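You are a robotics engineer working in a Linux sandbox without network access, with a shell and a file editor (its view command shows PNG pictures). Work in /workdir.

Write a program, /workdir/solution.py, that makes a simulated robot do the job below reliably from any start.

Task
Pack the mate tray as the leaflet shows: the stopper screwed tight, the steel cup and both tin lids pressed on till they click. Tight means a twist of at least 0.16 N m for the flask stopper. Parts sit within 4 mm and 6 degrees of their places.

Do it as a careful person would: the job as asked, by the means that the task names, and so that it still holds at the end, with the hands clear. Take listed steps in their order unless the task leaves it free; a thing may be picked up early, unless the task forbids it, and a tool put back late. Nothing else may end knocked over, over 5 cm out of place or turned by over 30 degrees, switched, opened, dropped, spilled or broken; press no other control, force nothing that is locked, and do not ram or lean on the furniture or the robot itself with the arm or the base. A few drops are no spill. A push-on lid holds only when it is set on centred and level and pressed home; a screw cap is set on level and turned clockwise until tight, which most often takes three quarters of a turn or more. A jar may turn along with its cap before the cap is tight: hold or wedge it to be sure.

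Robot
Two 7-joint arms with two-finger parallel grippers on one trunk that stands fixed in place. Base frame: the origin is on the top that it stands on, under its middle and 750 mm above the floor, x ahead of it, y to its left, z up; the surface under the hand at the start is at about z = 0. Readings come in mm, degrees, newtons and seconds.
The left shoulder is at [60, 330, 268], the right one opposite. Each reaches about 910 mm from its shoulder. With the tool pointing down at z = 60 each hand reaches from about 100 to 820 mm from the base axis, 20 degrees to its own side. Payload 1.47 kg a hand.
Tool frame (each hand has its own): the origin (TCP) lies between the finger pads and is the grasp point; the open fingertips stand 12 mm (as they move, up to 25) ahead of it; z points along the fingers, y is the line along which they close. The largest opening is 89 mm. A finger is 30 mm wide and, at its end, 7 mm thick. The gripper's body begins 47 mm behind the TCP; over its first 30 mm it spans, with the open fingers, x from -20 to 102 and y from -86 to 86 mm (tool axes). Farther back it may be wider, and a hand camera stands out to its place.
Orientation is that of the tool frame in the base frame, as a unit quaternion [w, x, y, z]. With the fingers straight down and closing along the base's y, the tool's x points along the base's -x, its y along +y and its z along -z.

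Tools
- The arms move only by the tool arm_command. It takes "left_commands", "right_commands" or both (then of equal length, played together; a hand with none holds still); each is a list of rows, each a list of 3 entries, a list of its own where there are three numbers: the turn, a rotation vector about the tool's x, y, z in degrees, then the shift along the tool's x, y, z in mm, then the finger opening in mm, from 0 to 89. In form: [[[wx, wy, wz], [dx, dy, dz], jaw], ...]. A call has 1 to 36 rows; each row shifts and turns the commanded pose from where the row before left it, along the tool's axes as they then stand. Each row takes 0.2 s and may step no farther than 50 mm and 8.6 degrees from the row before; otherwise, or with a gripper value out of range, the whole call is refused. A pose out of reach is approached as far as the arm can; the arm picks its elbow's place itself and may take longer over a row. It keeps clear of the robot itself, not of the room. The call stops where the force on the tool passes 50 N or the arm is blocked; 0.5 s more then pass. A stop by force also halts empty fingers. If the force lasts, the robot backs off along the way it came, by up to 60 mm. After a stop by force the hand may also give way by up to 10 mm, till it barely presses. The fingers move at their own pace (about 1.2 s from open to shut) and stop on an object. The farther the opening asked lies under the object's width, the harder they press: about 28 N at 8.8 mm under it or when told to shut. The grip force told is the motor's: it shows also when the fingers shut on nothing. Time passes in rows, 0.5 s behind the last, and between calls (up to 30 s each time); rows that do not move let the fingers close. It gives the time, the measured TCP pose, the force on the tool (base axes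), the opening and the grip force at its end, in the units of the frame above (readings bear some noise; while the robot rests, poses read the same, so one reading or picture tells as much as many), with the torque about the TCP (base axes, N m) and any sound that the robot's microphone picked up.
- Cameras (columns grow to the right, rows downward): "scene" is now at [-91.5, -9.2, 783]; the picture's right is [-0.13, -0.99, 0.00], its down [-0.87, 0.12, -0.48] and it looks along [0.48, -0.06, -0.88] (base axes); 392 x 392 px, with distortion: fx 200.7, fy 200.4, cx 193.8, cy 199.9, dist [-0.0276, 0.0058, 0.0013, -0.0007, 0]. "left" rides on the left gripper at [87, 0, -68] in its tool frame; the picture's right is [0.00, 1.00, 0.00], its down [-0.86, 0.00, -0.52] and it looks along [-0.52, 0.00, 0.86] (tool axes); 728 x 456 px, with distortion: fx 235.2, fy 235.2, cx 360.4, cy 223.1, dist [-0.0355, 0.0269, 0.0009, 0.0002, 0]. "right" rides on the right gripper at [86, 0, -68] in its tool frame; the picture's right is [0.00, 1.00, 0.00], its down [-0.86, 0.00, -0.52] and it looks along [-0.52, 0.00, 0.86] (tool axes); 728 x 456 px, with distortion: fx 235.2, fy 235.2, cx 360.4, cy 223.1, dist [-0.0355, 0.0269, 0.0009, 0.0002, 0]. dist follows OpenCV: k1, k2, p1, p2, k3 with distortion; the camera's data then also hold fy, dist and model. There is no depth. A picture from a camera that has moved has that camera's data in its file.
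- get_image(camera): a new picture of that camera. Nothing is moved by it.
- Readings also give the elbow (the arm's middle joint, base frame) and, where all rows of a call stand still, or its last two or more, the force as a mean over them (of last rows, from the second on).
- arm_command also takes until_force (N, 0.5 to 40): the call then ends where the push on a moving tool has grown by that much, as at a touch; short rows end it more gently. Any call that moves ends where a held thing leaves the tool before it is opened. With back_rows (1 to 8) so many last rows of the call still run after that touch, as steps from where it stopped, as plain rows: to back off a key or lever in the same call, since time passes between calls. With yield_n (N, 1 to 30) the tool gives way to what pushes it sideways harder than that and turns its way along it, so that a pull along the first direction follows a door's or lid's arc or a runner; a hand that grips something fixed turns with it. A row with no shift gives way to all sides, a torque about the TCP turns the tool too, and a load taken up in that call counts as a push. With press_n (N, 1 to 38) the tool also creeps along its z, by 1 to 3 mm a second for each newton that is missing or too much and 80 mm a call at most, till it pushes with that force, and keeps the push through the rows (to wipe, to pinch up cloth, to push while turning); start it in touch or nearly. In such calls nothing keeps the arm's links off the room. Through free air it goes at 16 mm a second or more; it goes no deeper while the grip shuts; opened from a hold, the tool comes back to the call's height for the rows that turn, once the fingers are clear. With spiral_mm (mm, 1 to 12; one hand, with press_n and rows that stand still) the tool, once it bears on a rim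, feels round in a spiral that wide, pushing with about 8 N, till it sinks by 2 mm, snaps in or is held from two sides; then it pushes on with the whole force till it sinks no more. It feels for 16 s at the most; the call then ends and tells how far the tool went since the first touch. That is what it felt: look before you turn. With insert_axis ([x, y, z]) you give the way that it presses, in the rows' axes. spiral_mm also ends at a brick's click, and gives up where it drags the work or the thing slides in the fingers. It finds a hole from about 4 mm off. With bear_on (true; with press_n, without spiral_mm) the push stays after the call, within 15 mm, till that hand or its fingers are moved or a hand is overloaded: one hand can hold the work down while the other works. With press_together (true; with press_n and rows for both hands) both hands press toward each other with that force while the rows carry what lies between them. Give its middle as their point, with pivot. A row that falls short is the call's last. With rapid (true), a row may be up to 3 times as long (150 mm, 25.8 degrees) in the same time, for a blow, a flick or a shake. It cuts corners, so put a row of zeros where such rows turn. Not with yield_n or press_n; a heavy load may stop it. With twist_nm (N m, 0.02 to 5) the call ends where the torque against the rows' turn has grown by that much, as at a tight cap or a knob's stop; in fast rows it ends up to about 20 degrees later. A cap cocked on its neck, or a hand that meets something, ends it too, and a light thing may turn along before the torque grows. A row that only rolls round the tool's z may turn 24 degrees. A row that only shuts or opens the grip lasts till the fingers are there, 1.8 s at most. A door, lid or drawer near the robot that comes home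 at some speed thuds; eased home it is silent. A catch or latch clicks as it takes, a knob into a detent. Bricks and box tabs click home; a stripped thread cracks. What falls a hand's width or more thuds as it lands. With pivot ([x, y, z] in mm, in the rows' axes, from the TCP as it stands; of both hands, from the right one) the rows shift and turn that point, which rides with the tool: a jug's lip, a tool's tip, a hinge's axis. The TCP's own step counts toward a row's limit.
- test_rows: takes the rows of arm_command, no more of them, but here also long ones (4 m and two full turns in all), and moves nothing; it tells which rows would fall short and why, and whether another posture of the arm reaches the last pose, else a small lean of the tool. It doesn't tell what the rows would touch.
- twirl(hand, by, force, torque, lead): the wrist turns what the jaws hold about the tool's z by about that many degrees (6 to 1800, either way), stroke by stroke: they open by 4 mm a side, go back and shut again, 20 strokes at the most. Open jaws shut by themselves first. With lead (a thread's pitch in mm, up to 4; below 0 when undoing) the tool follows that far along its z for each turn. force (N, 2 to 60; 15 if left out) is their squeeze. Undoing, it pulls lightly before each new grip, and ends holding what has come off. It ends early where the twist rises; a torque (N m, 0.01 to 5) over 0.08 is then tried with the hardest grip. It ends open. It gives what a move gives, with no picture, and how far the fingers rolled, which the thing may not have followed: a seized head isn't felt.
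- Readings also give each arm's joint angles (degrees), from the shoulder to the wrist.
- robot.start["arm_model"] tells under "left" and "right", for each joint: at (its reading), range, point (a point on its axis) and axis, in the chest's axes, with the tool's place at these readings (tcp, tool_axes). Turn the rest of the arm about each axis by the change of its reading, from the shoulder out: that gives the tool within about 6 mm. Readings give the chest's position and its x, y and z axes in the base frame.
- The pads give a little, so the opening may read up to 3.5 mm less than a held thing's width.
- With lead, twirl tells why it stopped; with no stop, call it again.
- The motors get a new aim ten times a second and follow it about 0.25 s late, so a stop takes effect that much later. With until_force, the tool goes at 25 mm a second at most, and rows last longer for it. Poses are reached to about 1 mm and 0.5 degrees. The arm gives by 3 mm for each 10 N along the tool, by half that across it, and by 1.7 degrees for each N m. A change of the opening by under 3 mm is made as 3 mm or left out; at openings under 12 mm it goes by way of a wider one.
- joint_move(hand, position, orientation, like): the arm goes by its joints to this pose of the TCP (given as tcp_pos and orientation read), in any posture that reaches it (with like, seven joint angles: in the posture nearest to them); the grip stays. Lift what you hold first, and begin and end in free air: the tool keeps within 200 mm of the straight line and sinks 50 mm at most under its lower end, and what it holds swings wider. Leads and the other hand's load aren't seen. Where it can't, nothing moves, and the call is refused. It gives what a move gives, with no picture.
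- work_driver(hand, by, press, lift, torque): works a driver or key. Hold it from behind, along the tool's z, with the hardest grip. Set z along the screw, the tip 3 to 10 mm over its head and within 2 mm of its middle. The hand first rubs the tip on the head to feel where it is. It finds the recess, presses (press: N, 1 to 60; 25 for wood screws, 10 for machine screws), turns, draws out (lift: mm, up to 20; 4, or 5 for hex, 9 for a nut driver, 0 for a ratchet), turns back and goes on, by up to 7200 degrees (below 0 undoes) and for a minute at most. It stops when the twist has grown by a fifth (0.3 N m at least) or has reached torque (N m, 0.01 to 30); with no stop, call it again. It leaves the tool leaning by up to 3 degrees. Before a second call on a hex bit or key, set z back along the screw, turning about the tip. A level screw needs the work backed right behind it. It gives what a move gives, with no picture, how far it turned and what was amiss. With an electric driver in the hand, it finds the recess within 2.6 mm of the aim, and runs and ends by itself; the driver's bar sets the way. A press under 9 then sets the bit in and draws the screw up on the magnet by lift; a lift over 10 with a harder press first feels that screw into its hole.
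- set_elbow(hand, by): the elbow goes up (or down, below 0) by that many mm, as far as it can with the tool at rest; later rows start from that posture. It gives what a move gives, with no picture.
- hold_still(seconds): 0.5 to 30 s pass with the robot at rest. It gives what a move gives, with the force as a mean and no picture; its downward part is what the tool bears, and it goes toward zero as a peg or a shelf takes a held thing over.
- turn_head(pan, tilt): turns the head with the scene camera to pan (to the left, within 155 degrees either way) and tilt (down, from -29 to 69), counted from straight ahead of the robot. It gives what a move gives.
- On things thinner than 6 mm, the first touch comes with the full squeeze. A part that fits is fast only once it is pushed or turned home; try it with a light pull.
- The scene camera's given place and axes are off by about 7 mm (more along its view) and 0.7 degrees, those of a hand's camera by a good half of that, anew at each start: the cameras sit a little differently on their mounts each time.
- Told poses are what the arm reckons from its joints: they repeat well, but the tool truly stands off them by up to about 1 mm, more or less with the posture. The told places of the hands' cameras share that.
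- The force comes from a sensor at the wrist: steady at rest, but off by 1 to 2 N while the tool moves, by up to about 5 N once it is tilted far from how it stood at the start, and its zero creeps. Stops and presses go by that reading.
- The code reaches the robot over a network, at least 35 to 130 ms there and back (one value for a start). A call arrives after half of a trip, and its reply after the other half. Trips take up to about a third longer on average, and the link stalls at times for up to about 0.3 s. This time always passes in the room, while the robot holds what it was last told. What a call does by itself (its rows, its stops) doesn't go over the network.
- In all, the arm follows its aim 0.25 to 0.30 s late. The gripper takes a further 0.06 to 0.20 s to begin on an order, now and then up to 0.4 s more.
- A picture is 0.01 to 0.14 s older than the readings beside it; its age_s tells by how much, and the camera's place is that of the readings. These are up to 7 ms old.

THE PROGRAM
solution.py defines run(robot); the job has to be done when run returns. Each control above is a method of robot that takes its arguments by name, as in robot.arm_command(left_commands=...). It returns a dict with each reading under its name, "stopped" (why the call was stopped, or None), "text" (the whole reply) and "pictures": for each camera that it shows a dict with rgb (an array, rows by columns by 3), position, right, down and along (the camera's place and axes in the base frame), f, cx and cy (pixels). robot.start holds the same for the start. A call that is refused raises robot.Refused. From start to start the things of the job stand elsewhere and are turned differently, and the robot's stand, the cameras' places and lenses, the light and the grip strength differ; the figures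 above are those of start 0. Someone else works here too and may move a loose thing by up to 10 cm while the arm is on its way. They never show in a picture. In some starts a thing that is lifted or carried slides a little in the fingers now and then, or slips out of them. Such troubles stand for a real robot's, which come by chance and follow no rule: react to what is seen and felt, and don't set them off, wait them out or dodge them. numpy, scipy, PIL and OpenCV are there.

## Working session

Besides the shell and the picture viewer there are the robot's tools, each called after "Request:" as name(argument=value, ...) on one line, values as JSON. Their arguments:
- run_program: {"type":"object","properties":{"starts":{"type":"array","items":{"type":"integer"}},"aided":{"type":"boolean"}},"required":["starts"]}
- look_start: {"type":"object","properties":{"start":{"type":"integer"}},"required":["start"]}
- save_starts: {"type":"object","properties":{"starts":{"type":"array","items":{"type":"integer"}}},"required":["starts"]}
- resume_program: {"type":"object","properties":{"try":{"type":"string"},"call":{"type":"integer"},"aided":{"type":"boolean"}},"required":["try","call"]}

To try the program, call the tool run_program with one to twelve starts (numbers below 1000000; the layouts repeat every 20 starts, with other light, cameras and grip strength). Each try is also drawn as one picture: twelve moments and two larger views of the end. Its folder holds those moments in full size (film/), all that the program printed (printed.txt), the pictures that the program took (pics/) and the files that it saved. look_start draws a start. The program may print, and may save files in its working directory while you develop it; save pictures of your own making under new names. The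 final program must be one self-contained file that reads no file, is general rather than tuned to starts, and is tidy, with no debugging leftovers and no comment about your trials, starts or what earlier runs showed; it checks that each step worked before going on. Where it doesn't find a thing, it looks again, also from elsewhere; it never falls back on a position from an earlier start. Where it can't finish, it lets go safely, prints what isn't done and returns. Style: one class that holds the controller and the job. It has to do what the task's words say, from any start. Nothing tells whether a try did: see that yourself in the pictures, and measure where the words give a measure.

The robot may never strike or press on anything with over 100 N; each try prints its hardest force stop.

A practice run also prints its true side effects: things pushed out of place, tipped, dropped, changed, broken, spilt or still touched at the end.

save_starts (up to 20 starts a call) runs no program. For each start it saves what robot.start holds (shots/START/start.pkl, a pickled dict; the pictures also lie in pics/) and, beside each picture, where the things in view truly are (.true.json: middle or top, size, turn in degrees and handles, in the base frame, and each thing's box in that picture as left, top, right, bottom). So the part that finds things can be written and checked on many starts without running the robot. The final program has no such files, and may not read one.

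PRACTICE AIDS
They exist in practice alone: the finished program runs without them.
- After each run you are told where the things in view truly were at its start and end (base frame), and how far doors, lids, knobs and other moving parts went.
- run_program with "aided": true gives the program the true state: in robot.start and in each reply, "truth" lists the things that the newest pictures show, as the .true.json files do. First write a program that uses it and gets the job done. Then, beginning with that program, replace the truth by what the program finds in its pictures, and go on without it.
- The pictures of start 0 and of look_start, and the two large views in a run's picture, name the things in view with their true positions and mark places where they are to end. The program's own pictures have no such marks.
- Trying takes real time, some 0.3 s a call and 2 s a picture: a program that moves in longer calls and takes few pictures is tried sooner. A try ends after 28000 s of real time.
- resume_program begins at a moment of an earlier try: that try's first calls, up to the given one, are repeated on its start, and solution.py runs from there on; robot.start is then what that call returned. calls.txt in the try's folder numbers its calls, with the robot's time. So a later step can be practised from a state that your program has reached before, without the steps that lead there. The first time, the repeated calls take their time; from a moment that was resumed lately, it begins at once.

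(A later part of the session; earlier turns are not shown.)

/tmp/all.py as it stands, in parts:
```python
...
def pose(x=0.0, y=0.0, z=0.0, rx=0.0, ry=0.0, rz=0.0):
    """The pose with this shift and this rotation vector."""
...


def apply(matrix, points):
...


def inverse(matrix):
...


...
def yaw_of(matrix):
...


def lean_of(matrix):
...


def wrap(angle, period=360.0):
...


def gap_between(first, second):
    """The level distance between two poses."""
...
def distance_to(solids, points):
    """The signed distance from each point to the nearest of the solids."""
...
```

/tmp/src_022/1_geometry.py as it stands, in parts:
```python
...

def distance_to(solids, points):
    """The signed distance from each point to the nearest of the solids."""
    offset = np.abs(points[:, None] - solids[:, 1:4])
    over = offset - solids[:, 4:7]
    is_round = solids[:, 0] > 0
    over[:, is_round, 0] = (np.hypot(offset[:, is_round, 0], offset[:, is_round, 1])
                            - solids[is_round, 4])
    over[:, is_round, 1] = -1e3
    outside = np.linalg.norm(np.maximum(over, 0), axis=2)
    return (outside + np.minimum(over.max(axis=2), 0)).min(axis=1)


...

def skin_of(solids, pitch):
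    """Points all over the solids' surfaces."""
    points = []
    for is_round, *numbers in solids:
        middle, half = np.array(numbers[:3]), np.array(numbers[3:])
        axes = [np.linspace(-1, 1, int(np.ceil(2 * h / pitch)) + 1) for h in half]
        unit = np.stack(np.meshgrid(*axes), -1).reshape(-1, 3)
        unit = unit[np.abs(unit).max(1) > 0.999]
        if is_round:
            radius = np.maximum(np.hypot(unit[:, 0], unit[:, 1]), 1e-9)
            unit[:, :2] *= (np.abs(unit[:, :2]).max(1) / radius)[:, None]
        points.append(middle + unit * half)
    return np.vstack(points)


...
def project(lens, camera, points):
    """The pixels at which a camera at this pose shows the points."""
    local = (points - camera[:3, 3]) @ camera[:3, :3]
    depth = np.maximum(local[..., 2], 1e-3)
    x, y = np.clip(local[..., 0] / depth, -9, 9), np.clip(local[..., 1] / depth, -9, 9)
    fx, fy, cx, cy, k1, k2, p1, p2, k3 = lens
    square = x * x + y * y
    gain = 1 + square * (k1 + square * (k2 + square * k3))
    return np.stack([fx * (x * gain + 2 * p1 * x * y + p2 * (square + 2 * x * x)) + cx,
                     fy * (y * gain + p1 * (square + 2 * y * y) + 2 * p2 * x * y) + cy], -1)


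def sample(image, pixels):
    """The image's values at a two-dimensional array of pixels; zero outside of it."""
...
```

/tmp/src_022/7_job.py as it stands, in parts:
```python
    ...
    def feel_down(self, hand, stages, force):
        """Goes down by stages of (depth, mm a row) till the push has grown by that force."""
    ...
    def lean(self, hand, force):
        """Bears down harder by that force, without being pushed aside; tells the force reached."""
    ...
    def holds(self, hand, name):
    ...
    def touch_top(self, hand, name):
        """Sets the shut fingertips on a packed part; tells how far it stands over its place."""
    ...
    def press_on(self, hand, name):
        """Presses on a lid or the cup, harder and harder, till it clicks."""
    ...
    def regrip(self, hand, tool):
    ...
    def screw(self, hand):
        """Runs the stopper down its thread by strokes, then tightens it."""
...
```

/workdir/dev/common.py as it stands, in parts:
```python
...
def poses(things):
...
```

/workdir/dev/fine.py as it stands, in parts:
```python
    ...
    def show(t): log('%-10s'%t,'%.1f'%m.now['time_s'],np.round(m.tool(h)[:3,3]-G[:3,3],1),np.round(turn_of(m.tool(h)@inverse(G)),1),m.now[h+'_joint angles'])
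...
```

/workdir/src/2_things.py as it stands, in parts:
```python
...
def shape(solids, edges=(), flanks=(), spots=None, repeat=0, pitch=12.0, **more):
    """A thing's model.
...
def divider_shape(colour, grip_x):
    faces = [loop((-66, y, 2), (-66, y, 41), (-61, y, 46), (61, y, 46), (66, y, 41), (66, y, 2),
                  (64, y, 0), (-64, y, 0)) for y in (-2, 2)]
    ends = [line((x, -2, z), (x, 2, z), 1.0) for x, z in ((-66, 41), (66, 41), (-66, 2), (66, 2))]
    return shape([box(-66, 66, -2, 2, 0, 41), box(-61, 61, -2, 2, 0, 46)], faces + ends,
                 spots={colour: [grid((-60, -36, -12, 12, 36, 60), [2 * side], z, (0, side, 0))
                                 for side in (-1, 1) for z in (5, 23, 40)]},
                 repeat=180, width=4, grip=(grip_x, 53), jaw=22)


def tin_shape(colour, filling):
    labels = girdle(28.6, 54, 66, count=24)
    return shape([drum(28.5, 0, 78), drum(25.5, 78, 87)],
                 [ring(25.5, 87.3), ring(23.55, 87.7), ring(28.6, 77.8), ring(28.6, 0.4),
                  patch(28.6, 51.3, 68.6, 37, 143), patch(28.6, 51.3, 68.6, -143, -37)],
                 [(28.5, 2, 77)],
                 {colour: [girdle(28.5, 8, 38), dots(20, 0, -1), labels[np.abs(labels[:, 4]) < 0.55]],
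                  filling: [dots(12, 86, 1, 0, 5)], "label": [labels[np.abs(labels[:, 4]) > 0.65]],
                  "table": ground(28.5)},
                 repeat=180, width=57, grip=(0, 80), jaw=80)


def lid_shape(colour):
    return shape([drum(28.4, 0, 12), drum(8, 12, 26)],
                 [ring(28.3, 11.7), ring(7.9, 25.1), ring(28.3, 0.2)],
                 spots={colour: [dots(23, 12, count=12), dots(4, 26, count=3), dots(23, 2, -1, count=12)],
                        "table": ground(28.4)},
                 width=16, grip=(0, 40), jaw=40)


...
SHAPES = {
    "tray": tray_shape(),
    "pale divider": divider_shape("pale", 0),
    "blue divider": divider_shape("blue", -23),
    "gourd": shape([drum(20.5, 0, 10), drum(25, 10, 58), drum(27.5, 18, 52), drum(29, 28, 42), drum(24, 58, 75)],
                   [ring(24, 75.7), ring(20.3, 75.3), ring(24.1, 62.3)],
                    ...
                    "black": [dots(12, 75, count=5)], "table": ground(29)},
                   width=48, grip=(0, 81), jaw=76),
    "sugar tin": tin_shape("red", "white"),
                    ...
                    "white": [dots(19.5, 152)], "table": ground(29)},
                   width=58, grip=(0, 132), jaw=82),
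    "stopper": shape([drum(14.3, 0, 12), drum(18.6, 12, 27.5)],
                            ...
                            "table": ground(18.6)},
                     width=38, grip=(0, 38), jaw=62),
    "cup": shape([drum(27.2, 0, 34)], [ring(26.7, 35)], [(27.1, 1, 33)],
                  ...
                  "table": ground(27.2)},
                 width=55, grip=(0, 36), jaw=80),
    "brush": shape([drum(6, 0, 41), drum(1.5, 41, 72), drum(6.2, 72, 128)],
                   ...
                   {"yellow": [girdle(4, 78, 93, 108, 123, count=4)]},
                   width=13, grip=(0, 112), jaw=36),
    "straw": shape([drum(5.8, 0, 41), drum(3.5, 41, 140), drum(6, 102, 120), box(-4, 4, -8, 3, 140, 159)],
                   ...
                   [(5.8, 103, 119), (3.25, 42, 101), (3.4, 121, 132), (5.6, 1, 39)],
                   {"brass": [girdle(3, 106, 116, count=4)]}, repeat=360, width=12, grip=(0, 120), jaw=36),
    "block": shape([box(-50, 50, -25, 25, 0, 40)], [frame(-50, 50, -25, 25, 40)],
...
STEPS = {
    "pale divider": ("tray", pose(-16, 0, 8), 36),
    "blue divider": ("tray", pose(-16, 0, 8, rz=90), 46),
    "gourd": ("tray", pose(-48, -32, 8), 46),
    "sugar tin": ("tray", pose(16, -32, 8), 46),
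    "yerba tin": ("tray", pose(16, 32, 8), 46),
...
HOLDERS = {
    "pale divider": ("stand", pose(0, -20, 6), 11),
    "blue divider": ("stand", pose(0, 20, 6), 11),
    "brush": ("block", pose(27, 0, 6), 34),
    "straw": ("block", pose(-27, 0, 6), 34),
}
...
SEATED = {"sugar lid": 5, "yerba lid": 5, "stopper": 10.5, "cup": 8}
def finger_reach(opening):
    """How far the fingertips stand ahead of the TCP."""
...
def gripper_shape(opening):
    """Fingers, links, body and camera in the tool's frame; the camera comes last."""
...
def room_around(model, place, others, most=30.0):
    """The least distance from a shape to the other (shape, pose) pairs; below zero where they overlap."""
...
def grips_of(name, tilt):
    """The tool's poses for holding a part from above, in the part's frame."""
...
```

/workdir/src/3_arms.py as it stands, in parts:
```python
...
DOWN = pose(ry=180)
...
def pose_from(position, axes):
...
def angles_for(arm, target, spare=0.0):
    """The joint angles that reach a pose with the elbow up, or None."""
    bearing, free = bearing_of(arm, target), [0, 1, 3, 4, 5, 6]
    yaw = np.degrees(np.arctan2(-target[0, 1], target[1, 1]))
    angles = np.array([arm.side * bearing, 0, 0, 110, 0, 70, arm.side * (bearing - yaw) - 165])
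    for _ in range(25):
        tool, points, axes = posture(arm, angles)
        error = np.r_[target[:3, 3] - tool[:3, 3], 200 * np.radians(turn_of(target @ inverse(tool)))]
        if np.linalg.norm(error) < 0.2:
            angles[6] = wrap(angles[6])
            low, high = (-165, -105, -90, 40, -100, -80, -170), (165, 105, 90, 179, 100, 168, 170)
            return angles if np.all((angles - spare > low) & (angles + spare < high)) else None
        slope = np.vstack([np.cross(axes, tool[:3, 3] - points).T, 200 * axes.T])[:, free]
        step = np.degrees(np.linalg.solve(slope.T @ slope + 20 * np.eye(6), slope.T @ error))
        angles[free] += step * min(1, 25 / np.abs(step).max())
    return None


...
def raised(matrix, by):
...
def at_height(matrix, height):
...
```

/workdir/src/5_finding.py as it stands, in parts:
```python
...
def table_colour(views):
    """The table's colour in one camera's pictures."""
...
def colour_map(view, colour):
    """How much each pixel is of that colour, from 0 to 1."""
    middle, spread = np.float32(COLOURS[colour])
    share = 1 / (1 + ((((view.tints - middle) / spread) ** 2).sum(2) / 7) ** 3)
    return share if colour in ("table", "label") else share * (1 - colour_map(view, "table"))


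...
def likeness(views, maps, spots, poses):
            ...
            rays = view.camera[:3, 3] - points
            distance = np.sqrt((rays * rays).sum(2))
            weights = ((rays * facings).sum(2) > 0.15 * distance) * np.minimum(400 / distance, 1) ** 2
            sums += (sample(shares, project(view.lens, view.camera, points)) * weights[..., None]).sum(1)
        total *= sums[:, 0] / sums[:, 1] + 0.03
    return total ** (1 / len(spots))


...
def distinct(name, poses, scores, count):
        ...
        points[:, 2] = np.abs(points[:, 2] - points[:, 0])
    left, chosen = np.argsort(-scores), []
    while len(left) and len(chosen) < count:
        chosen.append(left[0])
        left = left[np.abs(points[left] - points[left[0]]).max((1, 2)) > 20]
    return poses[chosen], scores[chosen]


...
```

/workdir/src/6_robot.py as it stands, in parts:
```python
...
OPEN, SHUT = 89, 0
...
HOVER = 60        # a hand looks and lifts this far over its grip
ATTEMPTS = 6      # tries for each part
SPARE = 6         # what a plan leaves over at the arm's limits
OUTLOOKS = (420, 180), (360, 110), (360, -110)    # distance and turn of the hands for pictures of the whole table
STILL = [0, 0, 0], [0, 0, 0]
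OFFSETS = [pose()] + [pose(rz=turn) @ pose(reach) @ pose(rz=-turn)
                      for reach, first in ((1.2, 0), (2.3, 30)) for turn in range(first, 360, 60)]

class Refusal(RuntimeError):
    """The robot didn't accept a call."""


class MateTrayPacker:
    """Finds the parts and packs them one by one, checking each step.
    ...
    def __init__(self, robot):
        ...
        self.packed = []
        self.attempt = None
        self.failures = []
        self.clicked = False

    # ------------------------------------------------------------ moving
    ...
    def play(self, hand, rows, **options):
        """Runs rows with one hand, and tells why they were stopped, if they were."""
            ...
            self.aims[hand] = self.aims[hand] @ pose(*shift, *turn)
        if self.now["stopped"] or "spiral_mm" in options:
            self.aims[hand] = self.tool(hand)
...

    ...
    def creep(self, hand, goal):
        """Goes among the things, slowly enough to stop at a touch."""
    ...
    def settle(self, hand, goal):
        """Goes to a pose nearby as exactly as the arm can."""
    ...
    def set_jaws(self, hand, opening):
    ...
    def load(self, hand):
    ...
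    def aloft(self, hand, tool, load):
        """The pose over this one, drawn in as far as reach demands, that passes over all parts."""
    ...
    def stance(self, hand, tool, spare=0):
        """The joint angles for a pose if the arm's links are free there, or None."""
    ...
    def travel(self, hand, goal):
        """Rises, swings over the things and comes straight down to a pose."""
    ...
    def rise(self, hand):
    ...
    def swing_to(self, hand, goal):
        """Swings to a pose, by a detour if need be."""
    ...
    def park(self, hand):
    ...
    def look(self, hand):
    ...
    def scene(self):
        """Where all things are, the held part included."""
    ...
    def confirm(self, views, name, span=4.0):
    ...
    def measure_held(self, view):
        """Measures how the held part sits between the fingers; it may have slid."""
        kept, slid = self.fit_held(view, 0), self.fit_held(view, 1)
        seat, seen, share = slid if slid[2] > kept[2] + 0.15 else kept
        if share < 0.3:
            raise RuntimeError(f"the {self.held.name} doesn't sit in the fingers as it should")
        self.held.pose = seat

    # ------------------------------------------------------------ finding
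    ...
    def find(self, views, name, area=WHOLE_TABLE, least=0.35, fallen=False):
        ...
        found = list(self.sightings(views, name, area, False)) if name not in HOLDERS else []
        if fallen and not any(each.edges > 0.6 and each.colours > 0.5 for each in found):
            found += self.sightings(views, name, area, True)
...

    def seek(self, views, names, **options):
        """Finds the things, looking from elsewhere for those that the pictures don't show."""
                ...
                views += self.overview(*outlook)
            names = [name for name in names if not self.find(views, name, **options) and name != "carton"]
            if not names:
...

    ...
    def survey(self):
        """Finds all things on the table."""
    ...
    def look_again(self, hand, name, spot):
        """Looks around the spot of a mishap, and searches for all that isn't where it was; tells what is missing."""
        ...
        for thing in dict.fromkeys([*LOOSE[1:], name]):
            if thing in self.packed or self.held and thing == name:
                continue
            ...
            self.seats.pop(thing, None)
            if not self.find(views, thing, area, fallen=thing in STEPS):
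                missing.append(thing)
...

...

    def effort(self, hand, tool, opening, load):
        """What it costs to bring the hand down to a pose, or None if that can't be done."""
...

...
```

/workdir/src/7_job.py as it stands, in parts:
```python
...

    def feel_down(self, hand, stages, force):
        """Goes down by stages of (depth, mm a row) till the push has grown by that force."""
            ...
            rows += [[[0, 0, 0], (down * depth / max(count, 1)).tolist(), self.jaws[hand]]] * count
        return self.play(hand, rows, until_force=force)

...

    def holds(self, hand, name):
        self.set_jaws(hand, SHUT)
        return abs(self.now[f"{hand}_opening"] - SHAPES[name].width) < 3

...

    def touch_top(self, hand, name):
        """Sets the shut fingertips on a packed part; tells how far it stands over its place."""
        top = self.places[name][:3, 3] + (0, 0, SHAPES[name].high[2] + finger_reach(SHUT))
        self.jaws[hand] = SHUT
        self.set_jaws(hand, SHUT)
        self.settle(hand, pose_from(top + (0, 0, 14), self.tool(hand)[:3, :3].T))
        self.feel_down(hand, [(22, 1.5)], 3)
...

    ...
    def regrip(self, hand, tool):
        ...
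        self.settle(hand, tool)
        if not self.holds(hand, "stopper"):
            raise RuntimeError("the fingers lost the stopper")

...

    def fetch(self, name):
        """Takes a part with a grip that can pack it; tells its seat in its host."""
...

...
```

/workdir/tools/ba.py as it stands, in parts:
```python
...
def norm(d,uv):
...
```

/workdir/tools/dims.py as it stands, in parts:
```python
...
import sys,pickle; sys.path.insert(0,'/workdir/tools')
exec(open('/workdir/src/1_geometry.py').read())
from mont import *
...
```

```bash
cd /workdir; python - <<'E'
p='/workdir/src/3_arms.py'; s=open(p).read()
s=s.replace('(-165, -105, -90, 40, -100, -80, -170), (165, 105, 90, 179, 100, 168, 170)','(-165, -105, -90, 40, -130, -80, -170), (165, 105, 90, 179, 130, 168, 170)')
s+='''

def meeting(side, first, second, roll):
    """The pose of a part in the air at which two grips on it come from the two arms; side is the first one's."""
    across = side * (first[:3, 2] - second[:3, 2])
    ahead = np.cross(across, 0.01 * first[:3, 0] - first[:3, 2] - second[:3, 2])
    axes = np.array([ahead, across, np.cross(ahead, across)])
    turn = pose_from((0, 0, 0), (axes / np.linalg.norm(axes, axis=1)[:, None]).T)
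    return pose(380, 0, 320, ry=roll) @ turn @ pose(*-(first[:3, 3] + second[:3, 3]) / 2)
'''
open(p,'w').write(s)

p='/workdir/src/2_things.py'; s=open(p).read()
s=s.replace("repeat=180, width=4, grip=(grip_x, 53), jaw=22)","repeat=180, width=4, grip=(grip_x, 53), jaw=22, pinch=(46, 23))")
s=s.replace("repeat=180, width=57, grip=(0, 80), jaw=80)","repeat=180, width=57, grip=(0, 80), jaw=80, pinch=(57, 30))")
s=s.replace("width=16, grip=(0, 40), jaw=40)","width=16, grip=(0, 40), jaw=40, pinch=(57, -2))")
s=s.replace("width=48, grip=(0, 81), jaw=76)","width=48, grip=(0, 81), jaw=76, pinch=(58, 30))")
s=s.replace("width=58, grip=(0, 132), jaw=82)","width=58, grip=(0, 132), jaw=82, pinch=(58, 62))")
s=s.replace("width=38, grip=(0, 38), jaw=62)","width=38, grip=(0, 38), jaw=62, pinch=(29, -4))")
s=s.replace("width=55, grip=(0, 36), jaw=80)","width=55, grip=(0, 36), jaw=80, pinch=(55, -3))")
s=s.replace("width=13, grip=(0, 112), jaw=36)","width=13, grip=(0, 112), jaw=36, pinch=(12, 26))")
s=s.replace("width=12, grip=(0, 120), jaw=36)","width=12, grip=(0, 120), jaw=36, pinch=(12, 26))")
s+='''

def pinches_of(name, place):
    """The tool's poses for picking up a part that has fallen over, in the part's frame, and its width there."""
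    (width, height), flat = SHAPES[name].pinch, "divider" in name
    axis, pinches = place[:3, 0 if flat else 2], []
    for turn in range(0, 360, 180 if abs(axis[2]) < 0.98 else 15):
        level = pose(rz=np.degrees(np.arctan2(axis[1], axis[0])) + turn)
        if flat:
            width = np.abs(level[:3, 1] @ place[:3, 1:3]) @ (4, 46)
        for point in apply(place, [(x, 0, height) for x in ((-40, 40) if flat else (0,))]):
            for tilt in (0,) if flat else (0, -15, 15, -30, 30):
                tool = pose(*point) @ level @ pose(ry=tilt) @ DOWN
                bite = min((point[2] - 0.7 - 15.5 * abs(tool[2, 0])) / -tool[2, 2], 24 if flat else 12)
                if bite > 0:
                    pinches.append(inverse(place) @ tool @ pose(z=bite - finger_reach(width)))
    return pinches, width
'''
open(p,'w').write(s)

p='/workdir/src/6_robot.py'; s=open(p).read()
s=s.replace('''SPARE = 6 ''','''STANDOFF = 90     # hands that meet in the air close in from this far
SPARE = 6 ''')
s=s.replace('''        self.attempt = None
        self.failures = []
''','''        self.attempt = None
        self.failures = []
        self.efforts = {}
''')
a=s.index('    def effort(')
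s=s[:a]+'''    def effort(self, load, tool, opening):
        """What it costs to bring a hand down to a pose to take or leave a load; infinite if that can't be done."""
        key = load.hand, opening, (np.round(tool, 2) + 0.0).tobytes()
        if key not in self.efforts:
            self.efforts[key] = self.effort_anew(load, tool, opening)
        return self.efforts[key]

    def effort_anew(self, load, tool, opening):
        hand, hover = load.hand, raised(tool, HOVER)
        if abs(tool[2, 1]) > 0.14 or apply(tool, gripper_shape(round(opening)).skin)[:, 2].min() < 0:
            return np.inf
        angles = self.stance(hand, tool, SPARE)
        if angles is None or self.stance(hand, hover, SPARE) is None:
            return np.inf
        room, elbow_room = self.room(tool, opening, None, load.name), self.elbow_room(hand, tool, opening)
        above = self.aloft(hand, hover, load)
        if room <= 2 or self.stance(hand, above) is None:
            return np.inf
        for share in (0, 0.3, 0.6, 1):
            between = hover + share * (above - hover)
            room = min(room, self.room(between, opening, None, load.name))
            elbow_room = min(elbow_room, self.elbow_room(hand, between, opening))
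            if room <= 2 or elbow_room < 8 or (gap_between(hover, between) > 1
                                               and self.room(between, opening, load, load.name) < 6):
                return np.inf
        radius = gap_between(pose(*self.arms[hand].base), tool)
        failures = sum(hand == other and np.abs(tool - failed)[:3, :3].max() < 0.4 and gap_between(tool, failed) < 40
                       for other, failed in self.failures)
        return (5 * failures + 20 / room + (45 - elbow_room) ** 2 / 50 + max(abs(angles[6]) - 110, 0) / 25
                + max(abs(radius - 420) - 150, 0) / 50)

    def best_goal(self, load, goals):
        """The cheapest of the goals for a part in a hand, with its cost."""
        costs = []
        for goal in goals:
            tool = goal @ inverse(load.pose)
            blind = (self.places["tray"] - tool)[:3, 3] @ tool[:3, 0]
            costs.append(self.effort(load, tool, load.width + 9) + max(blind, -30) / 25)
        return goals[np.argmin(costs)], min(costs)

    def best_transfer(self, name, source, goals, tilts):
        """The cheapest hand, grip and goal for carrying a part from the source to one of the goals, or None."""
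        model, best = SHAPES[name], Record(cost=np.inf)
        for tilt in tilts:
            for hand in OTHER:
                for grip in grips_of(name, tilt):
                    plan = Record(name=name, hand=hand, pose=inverse(grip), width=model.width, jaw=model.jaw)
                    plan.cost = self.effort(plan, source @ grip, model.jaw) + abs(tilt) / 6
                    if plan.cost < best.cost:
                        plan.goal, cost = self.best_goal(plan, goals)
                        plan.cost += cost + abs(wrap(yaw_of(plan.goal) - yaw_of(source))) / 200
                        best = min(best, plan, key=lambda each: each.cost)
            if best.cost < abs(tilt) / 6 + 4:
                break
        return best if best.cost < np.inf else None

    def homes(self, name, exact):
        """A part's place in the tray, turned as the leaflet draws it or in any way that fits."""
        host, place, _ = STEPS[name]
        turn = SHAPES[name].repeat if exact or "divider" in name else 0
        return [self.places[host] @ place @ pose(rz=angle) for angle in range(0, 360, turn or 15)]

    def plan_packing(self, name, source):
        """A way to pack a part; if that is easy enough, turned just as the leaflet draws it."""
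        tilts = (0, -15, 15, -25, 25) if STEPS[name][0] == "tray" else (0,)
        plan = self.best_transfer(name, source, self.homes(name, True), tilts)
        if SHAPES[name].repeat and (plan is None or plan.cost > 12):
            plan = self.best_transfer(name, source, self.homes(name, False), tilts)
        return plan

    def free_spots(self, name):
        """The best spots on the table for setting a part down."""
        points = np.array([(x, y, 10.0) for x in range(180, 481, 25) for y in range(-275, 276, 25)])
        room = np.min([distance_to(SHAPES[other].solids, apply(inverse(place), points))
                       for other, place in self.places.items() if other != name], axis=0)
        merit = np.minimum(room, 95) - np.linalg.norm(points[:, :2] - (320, 0), axis=1) / 15
        return [pose(*points[index, :2]) for index in np.argsort(-merit)[:12] if room[index] > 45]

    def plan_relay(self, name):
        """A way to stand a part on a free spot from which it can be packed, or None."""
        for spot in self.free_spots(name) if name not in HOLDERS else ():
            if self.plan_packing(name, spot):
                goals = [spot @ pose(rz=turn) for turn in range(0, 360, 15)]
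                plan = self.best_transfer(name, self.places[name], goals, (0, -15, 15, -25, 25, -35, 35))
                if plan:
                    return plan
        return None

    def meeting_for(self, giving, taking):
        """A part's pose in the air at which one hand can give it to the other, with its cost."""
        grips = {each.hand: inverse(each.pose) for each in (giving, taking)}
        room = min(room_around(gripper_shape(round(giving.jaw)), grips[giving.hand] @ pose(z=-back),
                               [(gripper_shape(taking.jaw), grips[taking.hand])]) for back in (0, 20))
        for roll in (0, -30, 30, -60, 60, -90, 90, -120, 120, -150, 150, 180) if room > 2 else ():
            place = meeting(self.arms[giving.hand].side, *grips.values(), roll)
            tools = [(hand, place @ grip @ pose(z=-back)) for hand, grip in grips.items() for back in (0, STANDOFF)]
            if all(tool[2, 2] < 0.1 and self.stance(hand, tool, 20) is not None for hand, tool in tools):
                return place, 20 / room
        return None, np.inf

    def plan_handover(self, name):
        """A way for one hand to pick up a part that has fallen over and for the other to take it, or None."""
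        model, source = SHAPES[name], self.places[name]
        pinches, width = pinches_of(name, source)
        givings = [Record(name=name, hand=hand, pose=inverse(pinch), width=width, jaw=width + 16)
                   for hand in OTHER for pinch in pinches]
        for giving in givings:
            tool = source @ inverse(giving.pose)
            giving.cost = self.effort(giving, tool, giving.jaw) + lean_of(tool @ DOWN) / 10
        best = Record(cost=np.inf)
        for giving in sorted(givings, key=lambda each: each.cost):
            for grip in grips_of(name, 0) if giving.cost < best.cost - 2 else ():
                square = np.abs(giving.pose[1, :3] @ grip[:3, :2]).max() > 0.99 or "divider" in name
                taking = Record(name=name, hand=OTHER[giving.hand], pose=inverse(grip), width=model.width, jaw=model.jaw)
                place, cost = self.meeting_for(giving, taking) if square else (None, np.inf)
                if place is not None:
                    cost += giving.cost + min(self.best_goal(taking, self.homes(name, False))[1], 30)
                    if cost < best.cost:
                        best = Record(cost=cost, giving=giving, taking=taking, place=place)
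        return best if best.cost < np.inf else None
'''
open(p,'w').write(s)

p='/workdir/src/7_job.py'; s=open(p).read()
s=s.replace('''    def feel_down(self, hand, stages, force):''','''    def feel_down(self, hand, stages, force, **options):''')
s=s.replace('return self.play(hand, rows, until_force=force)','return self.play(hand, rows, until_force=force, **options)')
a=s.index('    def holds('); b=s.index('    def touch_top')
s=s[:a]+'''    def holds(self, hand, width):
        self.set_jaws(hand, SHUT)
        return abs(self.now[f"{hand}_opening"] - width) < 3

    def reach_for(self, name, hand, grip, opening):
        """Closes in on a thing, looking at it on the way."""
        self.attempt = hand, self.places[name] @ grip
        self.travel(hand, self.aloft(hand, raised(self.places[name] @ grip, HOVER + 10), None))
        self.jaws[hand] = opening
        self.confirm([self.look(hand)], name)
        self.creep(hand, raised(self.places[name] @ grip, HOVER))
        self.confirm([self.look(hand)], name)
        self.settle(hand, raised(self.places[name] @ grip, HOVER))
        self.creep(hand, self.places[name] @ grip)
        self.confirm([self.look(hand)], name)

    def take(self, plan):
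        """Grips a part as planned and lifts it."""
        name, hand, grip = plan.name, plan.hand, inverse(plan.pose)
        if "divider" in name:
            self.attempt = hand, self.places[name] @ grip
            self.confirm(self.views_of(hand, self.places[name]), name, 8.0)
        self.reach_for(name, hand, grip, plan.jaw)
        if not self.holds(hand, plan.width):
            raise RuntimeError(f"the fingers didn't get the {name}")
        self.seats.pop(name, None)
        source = self.places.pop(name)
        x, _, z = (inverse(self.tool(hand)) @ source - plan.pose)[:3, 3]
        self.held = Record(name=name, hand=hand, pose=pose(x, 0, z) @ plan.pose, width=plan.width,
                           rest=source if lean_of(plan.pose @ DOWN) > 55 else None, seat=None, tried=False)
        self.move(hand, raised(self.aims[hand], HOVER), 12)

    def hand_over(self, plan):
        """Passes the held part to the other hand."""
        name, giver, taker = self.held.name, self.held.hand, plan.taking.hand
        giving, taking = plan.place @ inverse(self.held.pose), plan.place @ inverse(plan.taking.pose)
        self.held.tried = True
        self.travel(giver, giving)
        self.set_jaws(taker, plan.taking.jaw)
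        self.swing_to(taker, taking @ pose(z=-STANDOFF))
        try:
            self.creep(taker, taking)
            if not self.holds(taker, plan.taking.width):
                raise RuntimeError(f"the {taker} hand didn't get the {name}")
        except RuntimeError:
            self.set_jaws(taker, plan.taking.jaw)
            self.move(taker, taking @ pose(z=-STANDOFF), 15)
            raise
        self.set_jaws(giver, plan.giving.jaw)
        self.held = Record(name=name, hand=taker, pose=plan.taking.pose, width=plan.taking.width,
                           rest=None, seat=None, tried=False)
        self.attempt = taker, taking
        self.move(giver, giving @ pose(z=-STANDOFF), 15)

    def leave(self, host, seat):
        """Notes that the held part now sits in a host."""
        self.seats[self.held.name] = host, seat
        self.places[self.held.name], self.held = self.places[host] @ seat, None

    def withdraw(self, hand, opening):
        self.set_jaws(hand, opening)
        self.move(hand, raised(self.aims[hand], HOVER), 15)

    def set_down(self, place):
        """Sets the held part on the table."""
        name, hand = self.held.name, self.held.hand
        self.attempt = hand, place @ inverse(self.held.pose)
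        self.travel(hand, self.aloft(hand, raised(place @ inverse(self.held.pose), 30), self.held))
        self.measure_held(self.look(hand))
        self.creep(hand, raised(place @ inverse(self.held.pose), 30))
        self.feel_down(hand, [(40, 1.5)], 4)
        opening = min(self.held.width + 22, OPEN)
        self.places[name], self.held = place, None
        self.withdraw(hand, opening)

    def sink(self, home, depth):
        """Feels the held part down toward the tool's home pose; tells whether it got there."""
        name, hand = self.held.name, self.held.hand

        def height():
            return self.tool(hand)[2, 3] - home[2, 3]

        if "divider" in name and self.feel_down(hand, [(min(12, height() - 4), 1.2)], 5, yield_n=1):
            return False
        for leaning in (False, True):
            if leaning:
                self.lean(hand, 8)
                self.lean(hand, -8)
            slow = np.clip(height() - depth + 8, 0, max(height() - 4, 0))
            self.feel_down(hand, [(slow, 1.2), (height() - 4 - slow, 4), (16, 1.5)], 3)
            if height() < SEATED.get(name, min(12, depth / 2)):
                return True
        return False

    def insert(self, host, seat, depth):
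        """Lines the held part up over its seat in the host, and feels it in."""
        name, hand = self.held.name, self.held.hand

        def over(height):
            return raised(self.places[host] @ seat @ inverse(self.held.pose), height)

        def line_up():
            view = self.look(hand)
            if not self.measure_held(view):
                raise RuntimeError(f"the {name} doesn't sit in the fingers as it should")
            self.confirm([view], host)
            if self.stance(hand, over(0)) is None or self.room(over(0), self.held.width + 9) < 0:
                self.held.tried = True
                raise RuntimeError(f"the {name} can't be put in as it is held")

        self.attempt, self.clicked = (hand, over(0)), False
        self.travel(hand, self.aloft(hand, over(depth + 25), self.held))
        line_up()
        self.creep(hand, over(depth + 12))
        for x, y in SLOT_OFFSETS if "divider" in name else OFFSETS:
            line_up()
            self.settle(hand, pose(*over(0)[:3, :2] @ (x, y)) @ over(depth + 5))
            if self.sink(over(0), depth):
                break
            self.move(hand, at_height(self.aims[hand], over(depth + 12)[2, 3]), 10)
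        else:
            self.held.tried = True
            raise RuntimeError(f"the {name} doesn't go into the {host}")
        if name not in SEATED or name == "cup":
            self.lean(hand, 9)
            self.lean(hand, -9)

    def put_back(self):
        """Puts the held part into its holder if it has one, or else on a free spot."""
        load, self.efforts = self.held, {}
        turns = [pose(rz=turn) for turn in range(0, 360, 15)]
        if load.name in HOLDERS and load.rest is None:
            host, seat, depth = HOLDERS[load.name]
            goal, cost = self.best_goal(load, [self.places[host] @ seat @ turn
                                               for turn in turns[::12 if "divider" in load.name else 1]])
            if cost < np.inf:
                seat = inverse(self.places[host]) @ goal
                self.insert(host, seat, depth)
                self.leave(host, seat)
                return self.withdraw(load.hand, SHAPES[load.name].jaw)
        if load.rest is not None:
            return self.set_down(load.rest)
        for spot in self.free_spots(load.name):
            goal, cost = self.best_goal(load, [spot @ turn for turn in turns])
            if cost < np.inf:
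                return self.set_down(goal)
        raise RuntimeError(f"there is no room to set the {load.name} down")

'''+s[b:]
s=s.replace('''        if not self.holds(hand, "stopper"):''','''        if not self.holds(hand, SHAPES["stopper"].width):''')
s=s.replace('''        self.jaws[hand] = SHUT
        self.set_jaws(hand, SHUT)
        self.settle''','''        self.set_jaws(hand, SHUT)
        self.settle''')
a=s.index('    def fetch(')
s=s[:a]+'''    def is_in_place(self, name):
        return name in self.seats and self.seats[name][0] == STEPS[name][0]

    def fetch(self, name):
        """Takes a part with a grip that can pack it; if need be, it is first moved or stood up."""
        for _ in range(3):
            self.efforts = {}
            if plan := self.plan_packing(name, self.places[name]):
                self.take(plan)
                goal = plan.goal
            elif plan := self.plan_relay(name):
                self.take(plan)
                self.set_down(plan.goal)
                continue
            elif plan := lean_of(self.places[name]) > 20 and self.plan_handover(name):
                self.take(plan.giving)
                self.hand_over(plan)
                self.efforts = {}
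                goal, cost = self.best_goal(self.held, self.homes(name, True))
                if cost > 12:
                    goal, cost = self.best_goal(self.held, self.homes(name, False))
                if cost == np.inf:
                    self.put_back()
                    continue
            else:
                break
            self.held.seat = inverse(self.places[STEPS[name][0]]) @ goal
            return
        raise RuntimeError(f"neither hand can fetch the {name}")

    def stow(self, name):
        """Puts the held part into its place, fastens it and checks it."""
        (host, _, depth), hand, seat = STEPS[name], self.held.hand, self.held.seat
        self.insert(host, seat, depth)
        self.leave(host, seat)
        if name == "stopper":
            return self.tighten(hand)
        self.withdraw(hand, SHAPES[name].width + 9)
        self.confirm([self.look(hand)], name)
        if host != "tray":
            self.press_on(hand, name)

    def tighten(self, hand):
        """Screws down the stopper, on which the hand's fingers lie, and checks it."""
        self.screw(hand)
        self.withdraw(hand, SHAPES["stopper"].width + 9)
        if self.touch_top(hand, "stopper") > 3:
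            raise RuntimeError("the stopper isn't down on its seat")

    def finish(self, name):
        """Carries a part's step on from where it stands."""
        if not self.is_in_place(name) or STEPS[name][0] != "tray" and name != "stopper" and not self.clicked:
            if not self.held:
                self.fetch(name)
            self.stow(name)
        elif name == "stopper":
            self.efforts = {}
            plan = self.best_transfer(name, self.places[name], [self.places[name]], (0,))
            if plan is None:
                raise RuntimeError("neither hand can reach the stopper")
            self.reach_for("flask", plan.hand, self.seats[name][1] @ inverse(plan.pose), plan.jaw)
            self.regrip(plan.hand, self.aims[plan.hand])
            self.tighten(plan.hand)

    def get_clear(self):
        """Lifts the working hand after a mishap; tells where that happened."""
        hand, spot = self.attempt
        self.settle(hand, self.tool(hand))
        if not self.held:
            self.set_jaws(hand, min(self.now[f"{hand}_opening"] + 9, OPEN))
        elif not self.holds(hand, self.held.width):
            spot, self.held = self.scene()[self.held.name], None
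            self.set_jaws(hand, 30)
        self.rise(hand)
        return hand, spot

    def recover(self, name):
        """Gets clear after a mishap, and looks where things are now."""
        self.failures.append(self.attempt)
        hand, spot = self.get_clear()
        views, missing = self.look_again(hand, name, spot)
        if self.held and (missing or self.held.tried or self.held.seat is None):
            self.put_back()
        elif self.held:
            self.held.tried = True
        if missing:
            self.seek(views, missing, fallen=True)

    def pack(self, name):
        """Does one step of the leaflet; tells whether it worked."""
        for attempt in range(ATTEMPTS):
            try:
                if attempt:
                    self.recover(name)
                self.finish(name)
                self.packed.append(name)
                return True
            except RuntimeError as trouble:
                self.report(trouble)
        return False

    def report(self, trouble):
        print(f"Trouble: {trouble}.")

    def clear_away(self):
        """Sets down what is held, and takes both hands away."""
        try:
            if len(self.packed) < len(STEPS) and self.attempt:
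                self.get_clear()
            if self.held:
                self.put_back()
            for hand in OTHER:
                self.park(hand)
        except RuntimeError as trouble:
            self.report(trouble)

    def run(self):
        try:
            self.survey()
            for name in STEPS:
                if not self.pack(name):
                    break
        except RuntimeError as trouble:
            self.report(trouble)
        self.clear_away()
        left = [name for name in STEPS if name not in self.packed]
        print(f"Not packed: {', '.join(left)}." if left else "The tray is packed.")


def run(robot):
    MateTrayPacker(robot).run()
'''
open(p,'w').write(s)

p='/workdir/src/6_robot.py'; s=open(p).read()
a=s.index('OFFSETS = ['); b=s.index('\n\nclass Refusal')
s=s[:a]+'''
# Where a part is tried next, if it doesn't go in at its measured place.
OFFSETS = [(0, 0)] + [pose(rz=turn)[:2, 0] * reach
                      for reach, first in ((1.2, 0), (2.3, 30)) for turn in range(first, 360, 60)]
SLOT_OFFSETS = (0, 0), (-1, 0), (1, 0), (0, 0.9), (0, -0.9), (-2, 0), (2, 0)
'''+s[b:]
s=s.replace('''        """Measures how the held part sits between the fingers; it may have slid."""''','''        """Measures how the held part, which may have slid, sits between the fingers; tells whether that worked."""''')
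s=s.replace('''        if share < 0.3:
            raise RuntimeError(f"the {self.held.name} doesn't sit in the fingers as it should")
        self.held.pose = seat
''','''        if share > 0.3:
            self.held.pose = seat
        return share > 0.3
''')
s=s.replace('''        if self.now["stopped"] or "spiral_mm" in options:''','''        if self.now["stopped"] or "yield_n" in options:''')
s=s.replace('''            if thing in self.packed or self.held and thing == name:''','''            if thing in self.packed or thing == name and (self.held or name == "stopper" and self.is_in_place(name)):''')
s=s.replace('''and name != "carton"]''','''and name != "carton"]''')
s=s.replace('''        if fallen and not any(''','''        if fallen and name in STEPS and not any(''')
s=s.replace("area, fallen=thing in STEPS):","area, fallen=True):")
open(p,'w').write(s)
E
cat > tools/t_find.py <<'E'
exec(open('/workdir/tools/show.py').read())
S=pickle.load(open('runs/set.pkl','rb'))
class T(MateTrayPacker):
    def move(s,*a): pass
    def tool(s,h): return pose()
    def overview(s,*a):
        if s.tables: raise RuntimeError('second overview')
        s.tables={h:table_colour([v for v in s.V[:8] if v.hand==h]) for h in OTHER}; return s.V[:8]
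    def views_of(s,h,p): return [v for v in s.V[8:] if v.hand==h]
    def sightings(s,v,n,*a):
        r=list(super().sightings(v,n,*a)); s.log[n]=sorted(r,key=lambda e:-e.colours*e.edges); return r
for s in map(int,sys.argv[1:]):
    d=S[s]; P=poses(d['truth'].values()); m=T(Record(start=pickle.load(open('shots/0/start.pkl','rb')))); m.V=[view(L) for L in d['looks']]; m.log={}; t=time.time()
    try: m.survey()
    except RuntimeError as e: print(s,'FAIL',e)
    out=[]
    for n,r in m.log.items():
        if n not in m.places: out.append('**%s missing %s'%(n,[(round(e.colours,2),round(e.edges,2),round(gap_between(e.place,P[n]))) for e in r])); continue
        e=gap_between(m.places[n],P[n]); y=wrap(yaw_of(m.places[n])-yaw_of(P[n]),SHAPES[n].repeat or 1e-9)
        nxt=max([b.colours*b.edges for b in r if gap_between(b.place,r[0].place)>25 or n=='tray' and abs(wrap(yaw_of(b.place)-yaw_of(r[0].place)))>90]+[0])/(r[0].colours*r[0].edges)
        bad=e>(2.5 if n not in('leaflet','carton') else 12) or abs(y)>4
        if bad or r[0].colours<.6 or r[0].edges<.6 or nxt>.6 and n!='leaflet': out.append('%s%s %.0f/%.0f c%.2f e%.2f n%.2f'%('**'*int(bad),n,e,y,r[0].colours,r[0].edges,nxt))
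    print(s,'%.0fs'%(time.time()-t),' | '.join(out),flush=True)
E
export OMP_NUM_THREADS=1; python tools/t_find.py 20 23 & python tools/t_find.py 31 37; wait
```

```text
31 170s tray 0/1 c0.84 e0.80 n0.67 | sugar tin 1/1 c0.84 e0.54 n0.00 | yerba tin 2/1 c0.78 e0.49 n0.00 | gourd 2/0 c0.69 e0.54 n0.13 | stand 0/1 c0.73 e0.50 n0.00
20 175s tray 1/-0 c0.87 e0.79 n0.71 | carton 9/-0 c0.69 e0.35 n0.90 | sugar tin 2/-1 c0.78 e0.50 n0.00 | yerba tin 1/1 c0.85 e0.50 n0.00 | gourd 0/0 c0.80 e0.52 n0.00 | stand 1/-0 c0.78 e0.49 n0.00
37 145s tray 1/-0 c0.86 e0.88 n0.64 | carton 2/-0 c0.76 e0.37 n0.89 | **sugar tin 3/0 c0.82 e0.48 n0.00 | **yerba tin 3/1 c0.84 e0.61 n0.00 | gourd 1/0 c0.79 e0.53 n0.00 | **yerba lid 3/-0 c0.88 e0.78 n0.00
23 141s tray 1/1 c0.81 e0.75 n0.71 | carton 8/1 c0.75 e0.36 n0.70 | sugar tin 1/1 c0.79 e0.50 n0.00 | yerba tin 1/-1 c0.86 e0.46 n0.00 | gourd 1/0 c0.78 e0.50 n0.00 | stand 1/0 c0.71 e0.52 n0.23
```

```bash
cd /workdir; export OMP_NUM_THREADS=1; python -m cProfile -s tottime tools/t_find.py 37 | head -24 | cut -c1-150
```

```text
37 107s tray 1/-0 c0.86 e0.88 n0.64 | carton 2/-0 c0.76 e0.37 n0.89 | **sugar tin 3/0 c0.82 e0.48 n0.00 | **yerba tin 3/1 c0.84 e0.61 n0.00 | gourd 1/
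         8944002 function calls (8927448 primitive calls) in 108.772 seconds

   Ordered by: internal time

   ncalls  tottime  percall  cumtime  percall filename:lineno(function)
   722239   43.520    0.000   43.520    0.000 {method 'reduce' of 'numpy.ufunc' objects}
    34952   15.946    0.000   17.943    0.001 all.py:157(project)
    89245   11.430    0.000   29.690    0.000 all.py:77(hidden_by)
      120    8.703    0.073   43.880    0.366 all.py:736(likeness)
    16906    4.580    0.000    4.580    0.000 {remap}
  874/550    3.846    0.004    7.828    0.014 all.py:717(colour_map)
      120    3.595    0.030    5.456    0.045 all.py:780(distinct)
      300    2.427    0.008   18.187    0.061 all.py:590(best_shift)
    86810    1.210    0.000    1.210    0.000 _methods.py:98(_clip)
     8762    1.066    0.000   33.730    0.004 all.py:551(in_sight)
   202648    0.962    0.000    0.998    0.000 all.py:26(apply)
    38447    0.906    0.000    0.945    0.000 shape_base.py:380(stack)
     6070    0.660    0.000    5.942    0.001 all.py:577(trace)
   105519    0.634    0.000    1.336    0.000 _linalg.py:557(inv)
     3214    0.617    0.000    2.764    0.001 all.py:608(match_edges)
      198    0.588    0.003    0.758    0.004 all.py:711(tints_of)
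       62    0.528    0.009   14.071    0.227 all.py:635(fit_edges)
   134785    0.436    0.000    0.436    0.000 {method 'astype' of 'numpy.ndarray' objects}
```

```bash
cd /workdir; python - <<'E'
p='src/1_geometry.py'; s=open(p).read()
a=s.index('def distance_to'); b=s.index('def skin_of')
s=s[:a]+'''def dot(first, second):
    return np.einsum("...i,...i", first, second)


def distance_to(solids, points):
    """The signed distance from each point to the nearest of the solids."""
    offset = np.abs(points.T[:, None] - solids.T[1:4, :, None])
    over, is_round = offset - solids.T[4:7, :, None], solids[:, 0] > 0
    over[0, is_round] = np.hypot(*offset[:2, is_round]) - solids[is_round, 4:5]
    over[1, is_round] = -1e3
    return (np.linalg.norm(np.maximum(over, 0), axis=0) + np.minimum(over.max(0), 0)).min(0)


def hidden_by(solids, eye, points, grow):
    """Which sight lines from the eye to the points pass through the solids."""
    start, half = (eye - solids[:, 1:4]).T[..., None], solids.T[4:7, :, None] + grow
    ray = (points - eye + 1e-9).T.copy()[:, None]
    first, second = (-half - start) / ray, (half - start) / ray
    enter, leave = np.minimum(first, second).max(0), np.maximum(first, second).min(0)
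    square = (ray[:2] ** 2).sum(0)
    nearest = -(start[:2] * ray[:2]).sum(0) / square
    chord = nearest ** 2 - ((start[:2] ** 2).sum(0) - half[0] ** 2) / square
    chord = np.where(solids[:, :1] > 0, np.sqrt(np.maximum(chord, 0)), np.inf)
    enter, leave = np.maximum(enter, nearest - chord), np.minimum(leave, nearest + chord)
    return ((enter < leave) & (enter < 1) & (leave > 0)).any(0)


'''+s[b:]
s=s.replace('''    local = (points - camera[:3, 3]) @ camera[:3, :3]
    depth = np.maximum(local[..., 2], 1e-3)
    x, y = np.clip(local[..., 0] / depth, -9, 9), np.clip(local[..., 1] / depth, -9, 9)
''','''    local = camera[:3, :3].T @ points.reshape(-1, 3).T - (camera[:3, 3] @ camera[:3, :3])[:, None]
    x, y = np.clip(local[:2] / np.maximum(local[2], 1e-3), -9, 9).reshape(2, *points.shape[:-1])
''')
open(p,'w').write(s)
p='src/5_finding.py'; s=open(p).read()
s=s.replace('''    share = 1 / (1 + ((((view.tints - middle) / spread) ** 2).sum(2) / 7) ** 3)
''','''    misfit = cv2.transform(view.tints, np.c_[np.diag(1 / spread), -middle / spread])
    share = 1 / (1 + cv2.pow(dot(misfit, misfit) / 7, 3))
''')
s=s.replace('''            distance = np.sqrt((rays * rays).sum(2))
            weights = ((rays * facings).sum(2) > 0.15 * distance) * np.minimum(400 / distance, 1) ** 2
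            sums += (sample(shares, project(view.lens, view.camera, points)) * weights[..., None]).sum(1)
''','''            distance = np.sqrt(dot(rays, rays))
            weights = (dot(rays, facings) > 0.15 * distance) * np.minimum(400 / distance, 1) ** 2
            sums += (weights[:, None] @ sample(shares, project(view.lens, view.camera, points)))[:, 0]
''')
s=s.replace('''        left = left[np.abs(points[left] - points[left[0]]).max((1, 2)) > 20]''','''        apart = (points[left] - points[left[0]]).reshape(len(left), -1)
        left = left[dot(apart, apart) > 30 ** 2]''')
s=s.replace("left, chosen = np.argsort(-scores), []","left, chosen = np.argsort(-scores)[:3000], []")
open(p,'w').write(s)
E
export OMP_NUM_THREADS=1; python -m cProfile -s tottime tools/t_find.py 37 | head -16 | cut -c1-250
```

```text
37 52s tray 1/-0 c0.86 e0.88 n0.68 | carton 2/-0 c0.76 e0.37 n0.88 | **sugar tin 3/0 c0.82 e0.49 n0.00 | **yerba tin 3/1 c0.84 e0.61 n0.00 | gourd 1/0 c0.79 e0.53 n0.00 | **yerba lid 3/-0 c0.88 e0.78 n0.00
         8958367 function calls (8941813 primitive calls) in 53.466 seconds

   Ordered by: internal time

   ncalls  tottime  percall  cumtime  percall filename:lineno(function)
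    34908   11.000    0.000   12.983    0.000 all.py:157(project)
      120    6.068    0.051   23.926    0.199 all.py:736(likeness)
    88902    5.859    0.000    7.722    0.000 all.py:78(hidden_by)
    12809    5.665    0.000    5.665    0.000 {built-in method numpy._core._multiarray_umath.c_einsum}
    16881    4.378    0.000    4.378    0.000 {remap}
   702904    3.302    0.000    3.302    0.000 {method 'reduce' of 'numpy.ufunc' objects}
      300    2.343    0.008   12.526    0.042 all.py:589(best_shift)
    51789    1.267    0.000    1.267    0.000 _methods.py:98(_clip)
     8762    1.013    0.000   11.533    0.001 all.py:550(in_sight)
   201950    0.902    0.000    0.938    0.000 all.py:26(apply)
```

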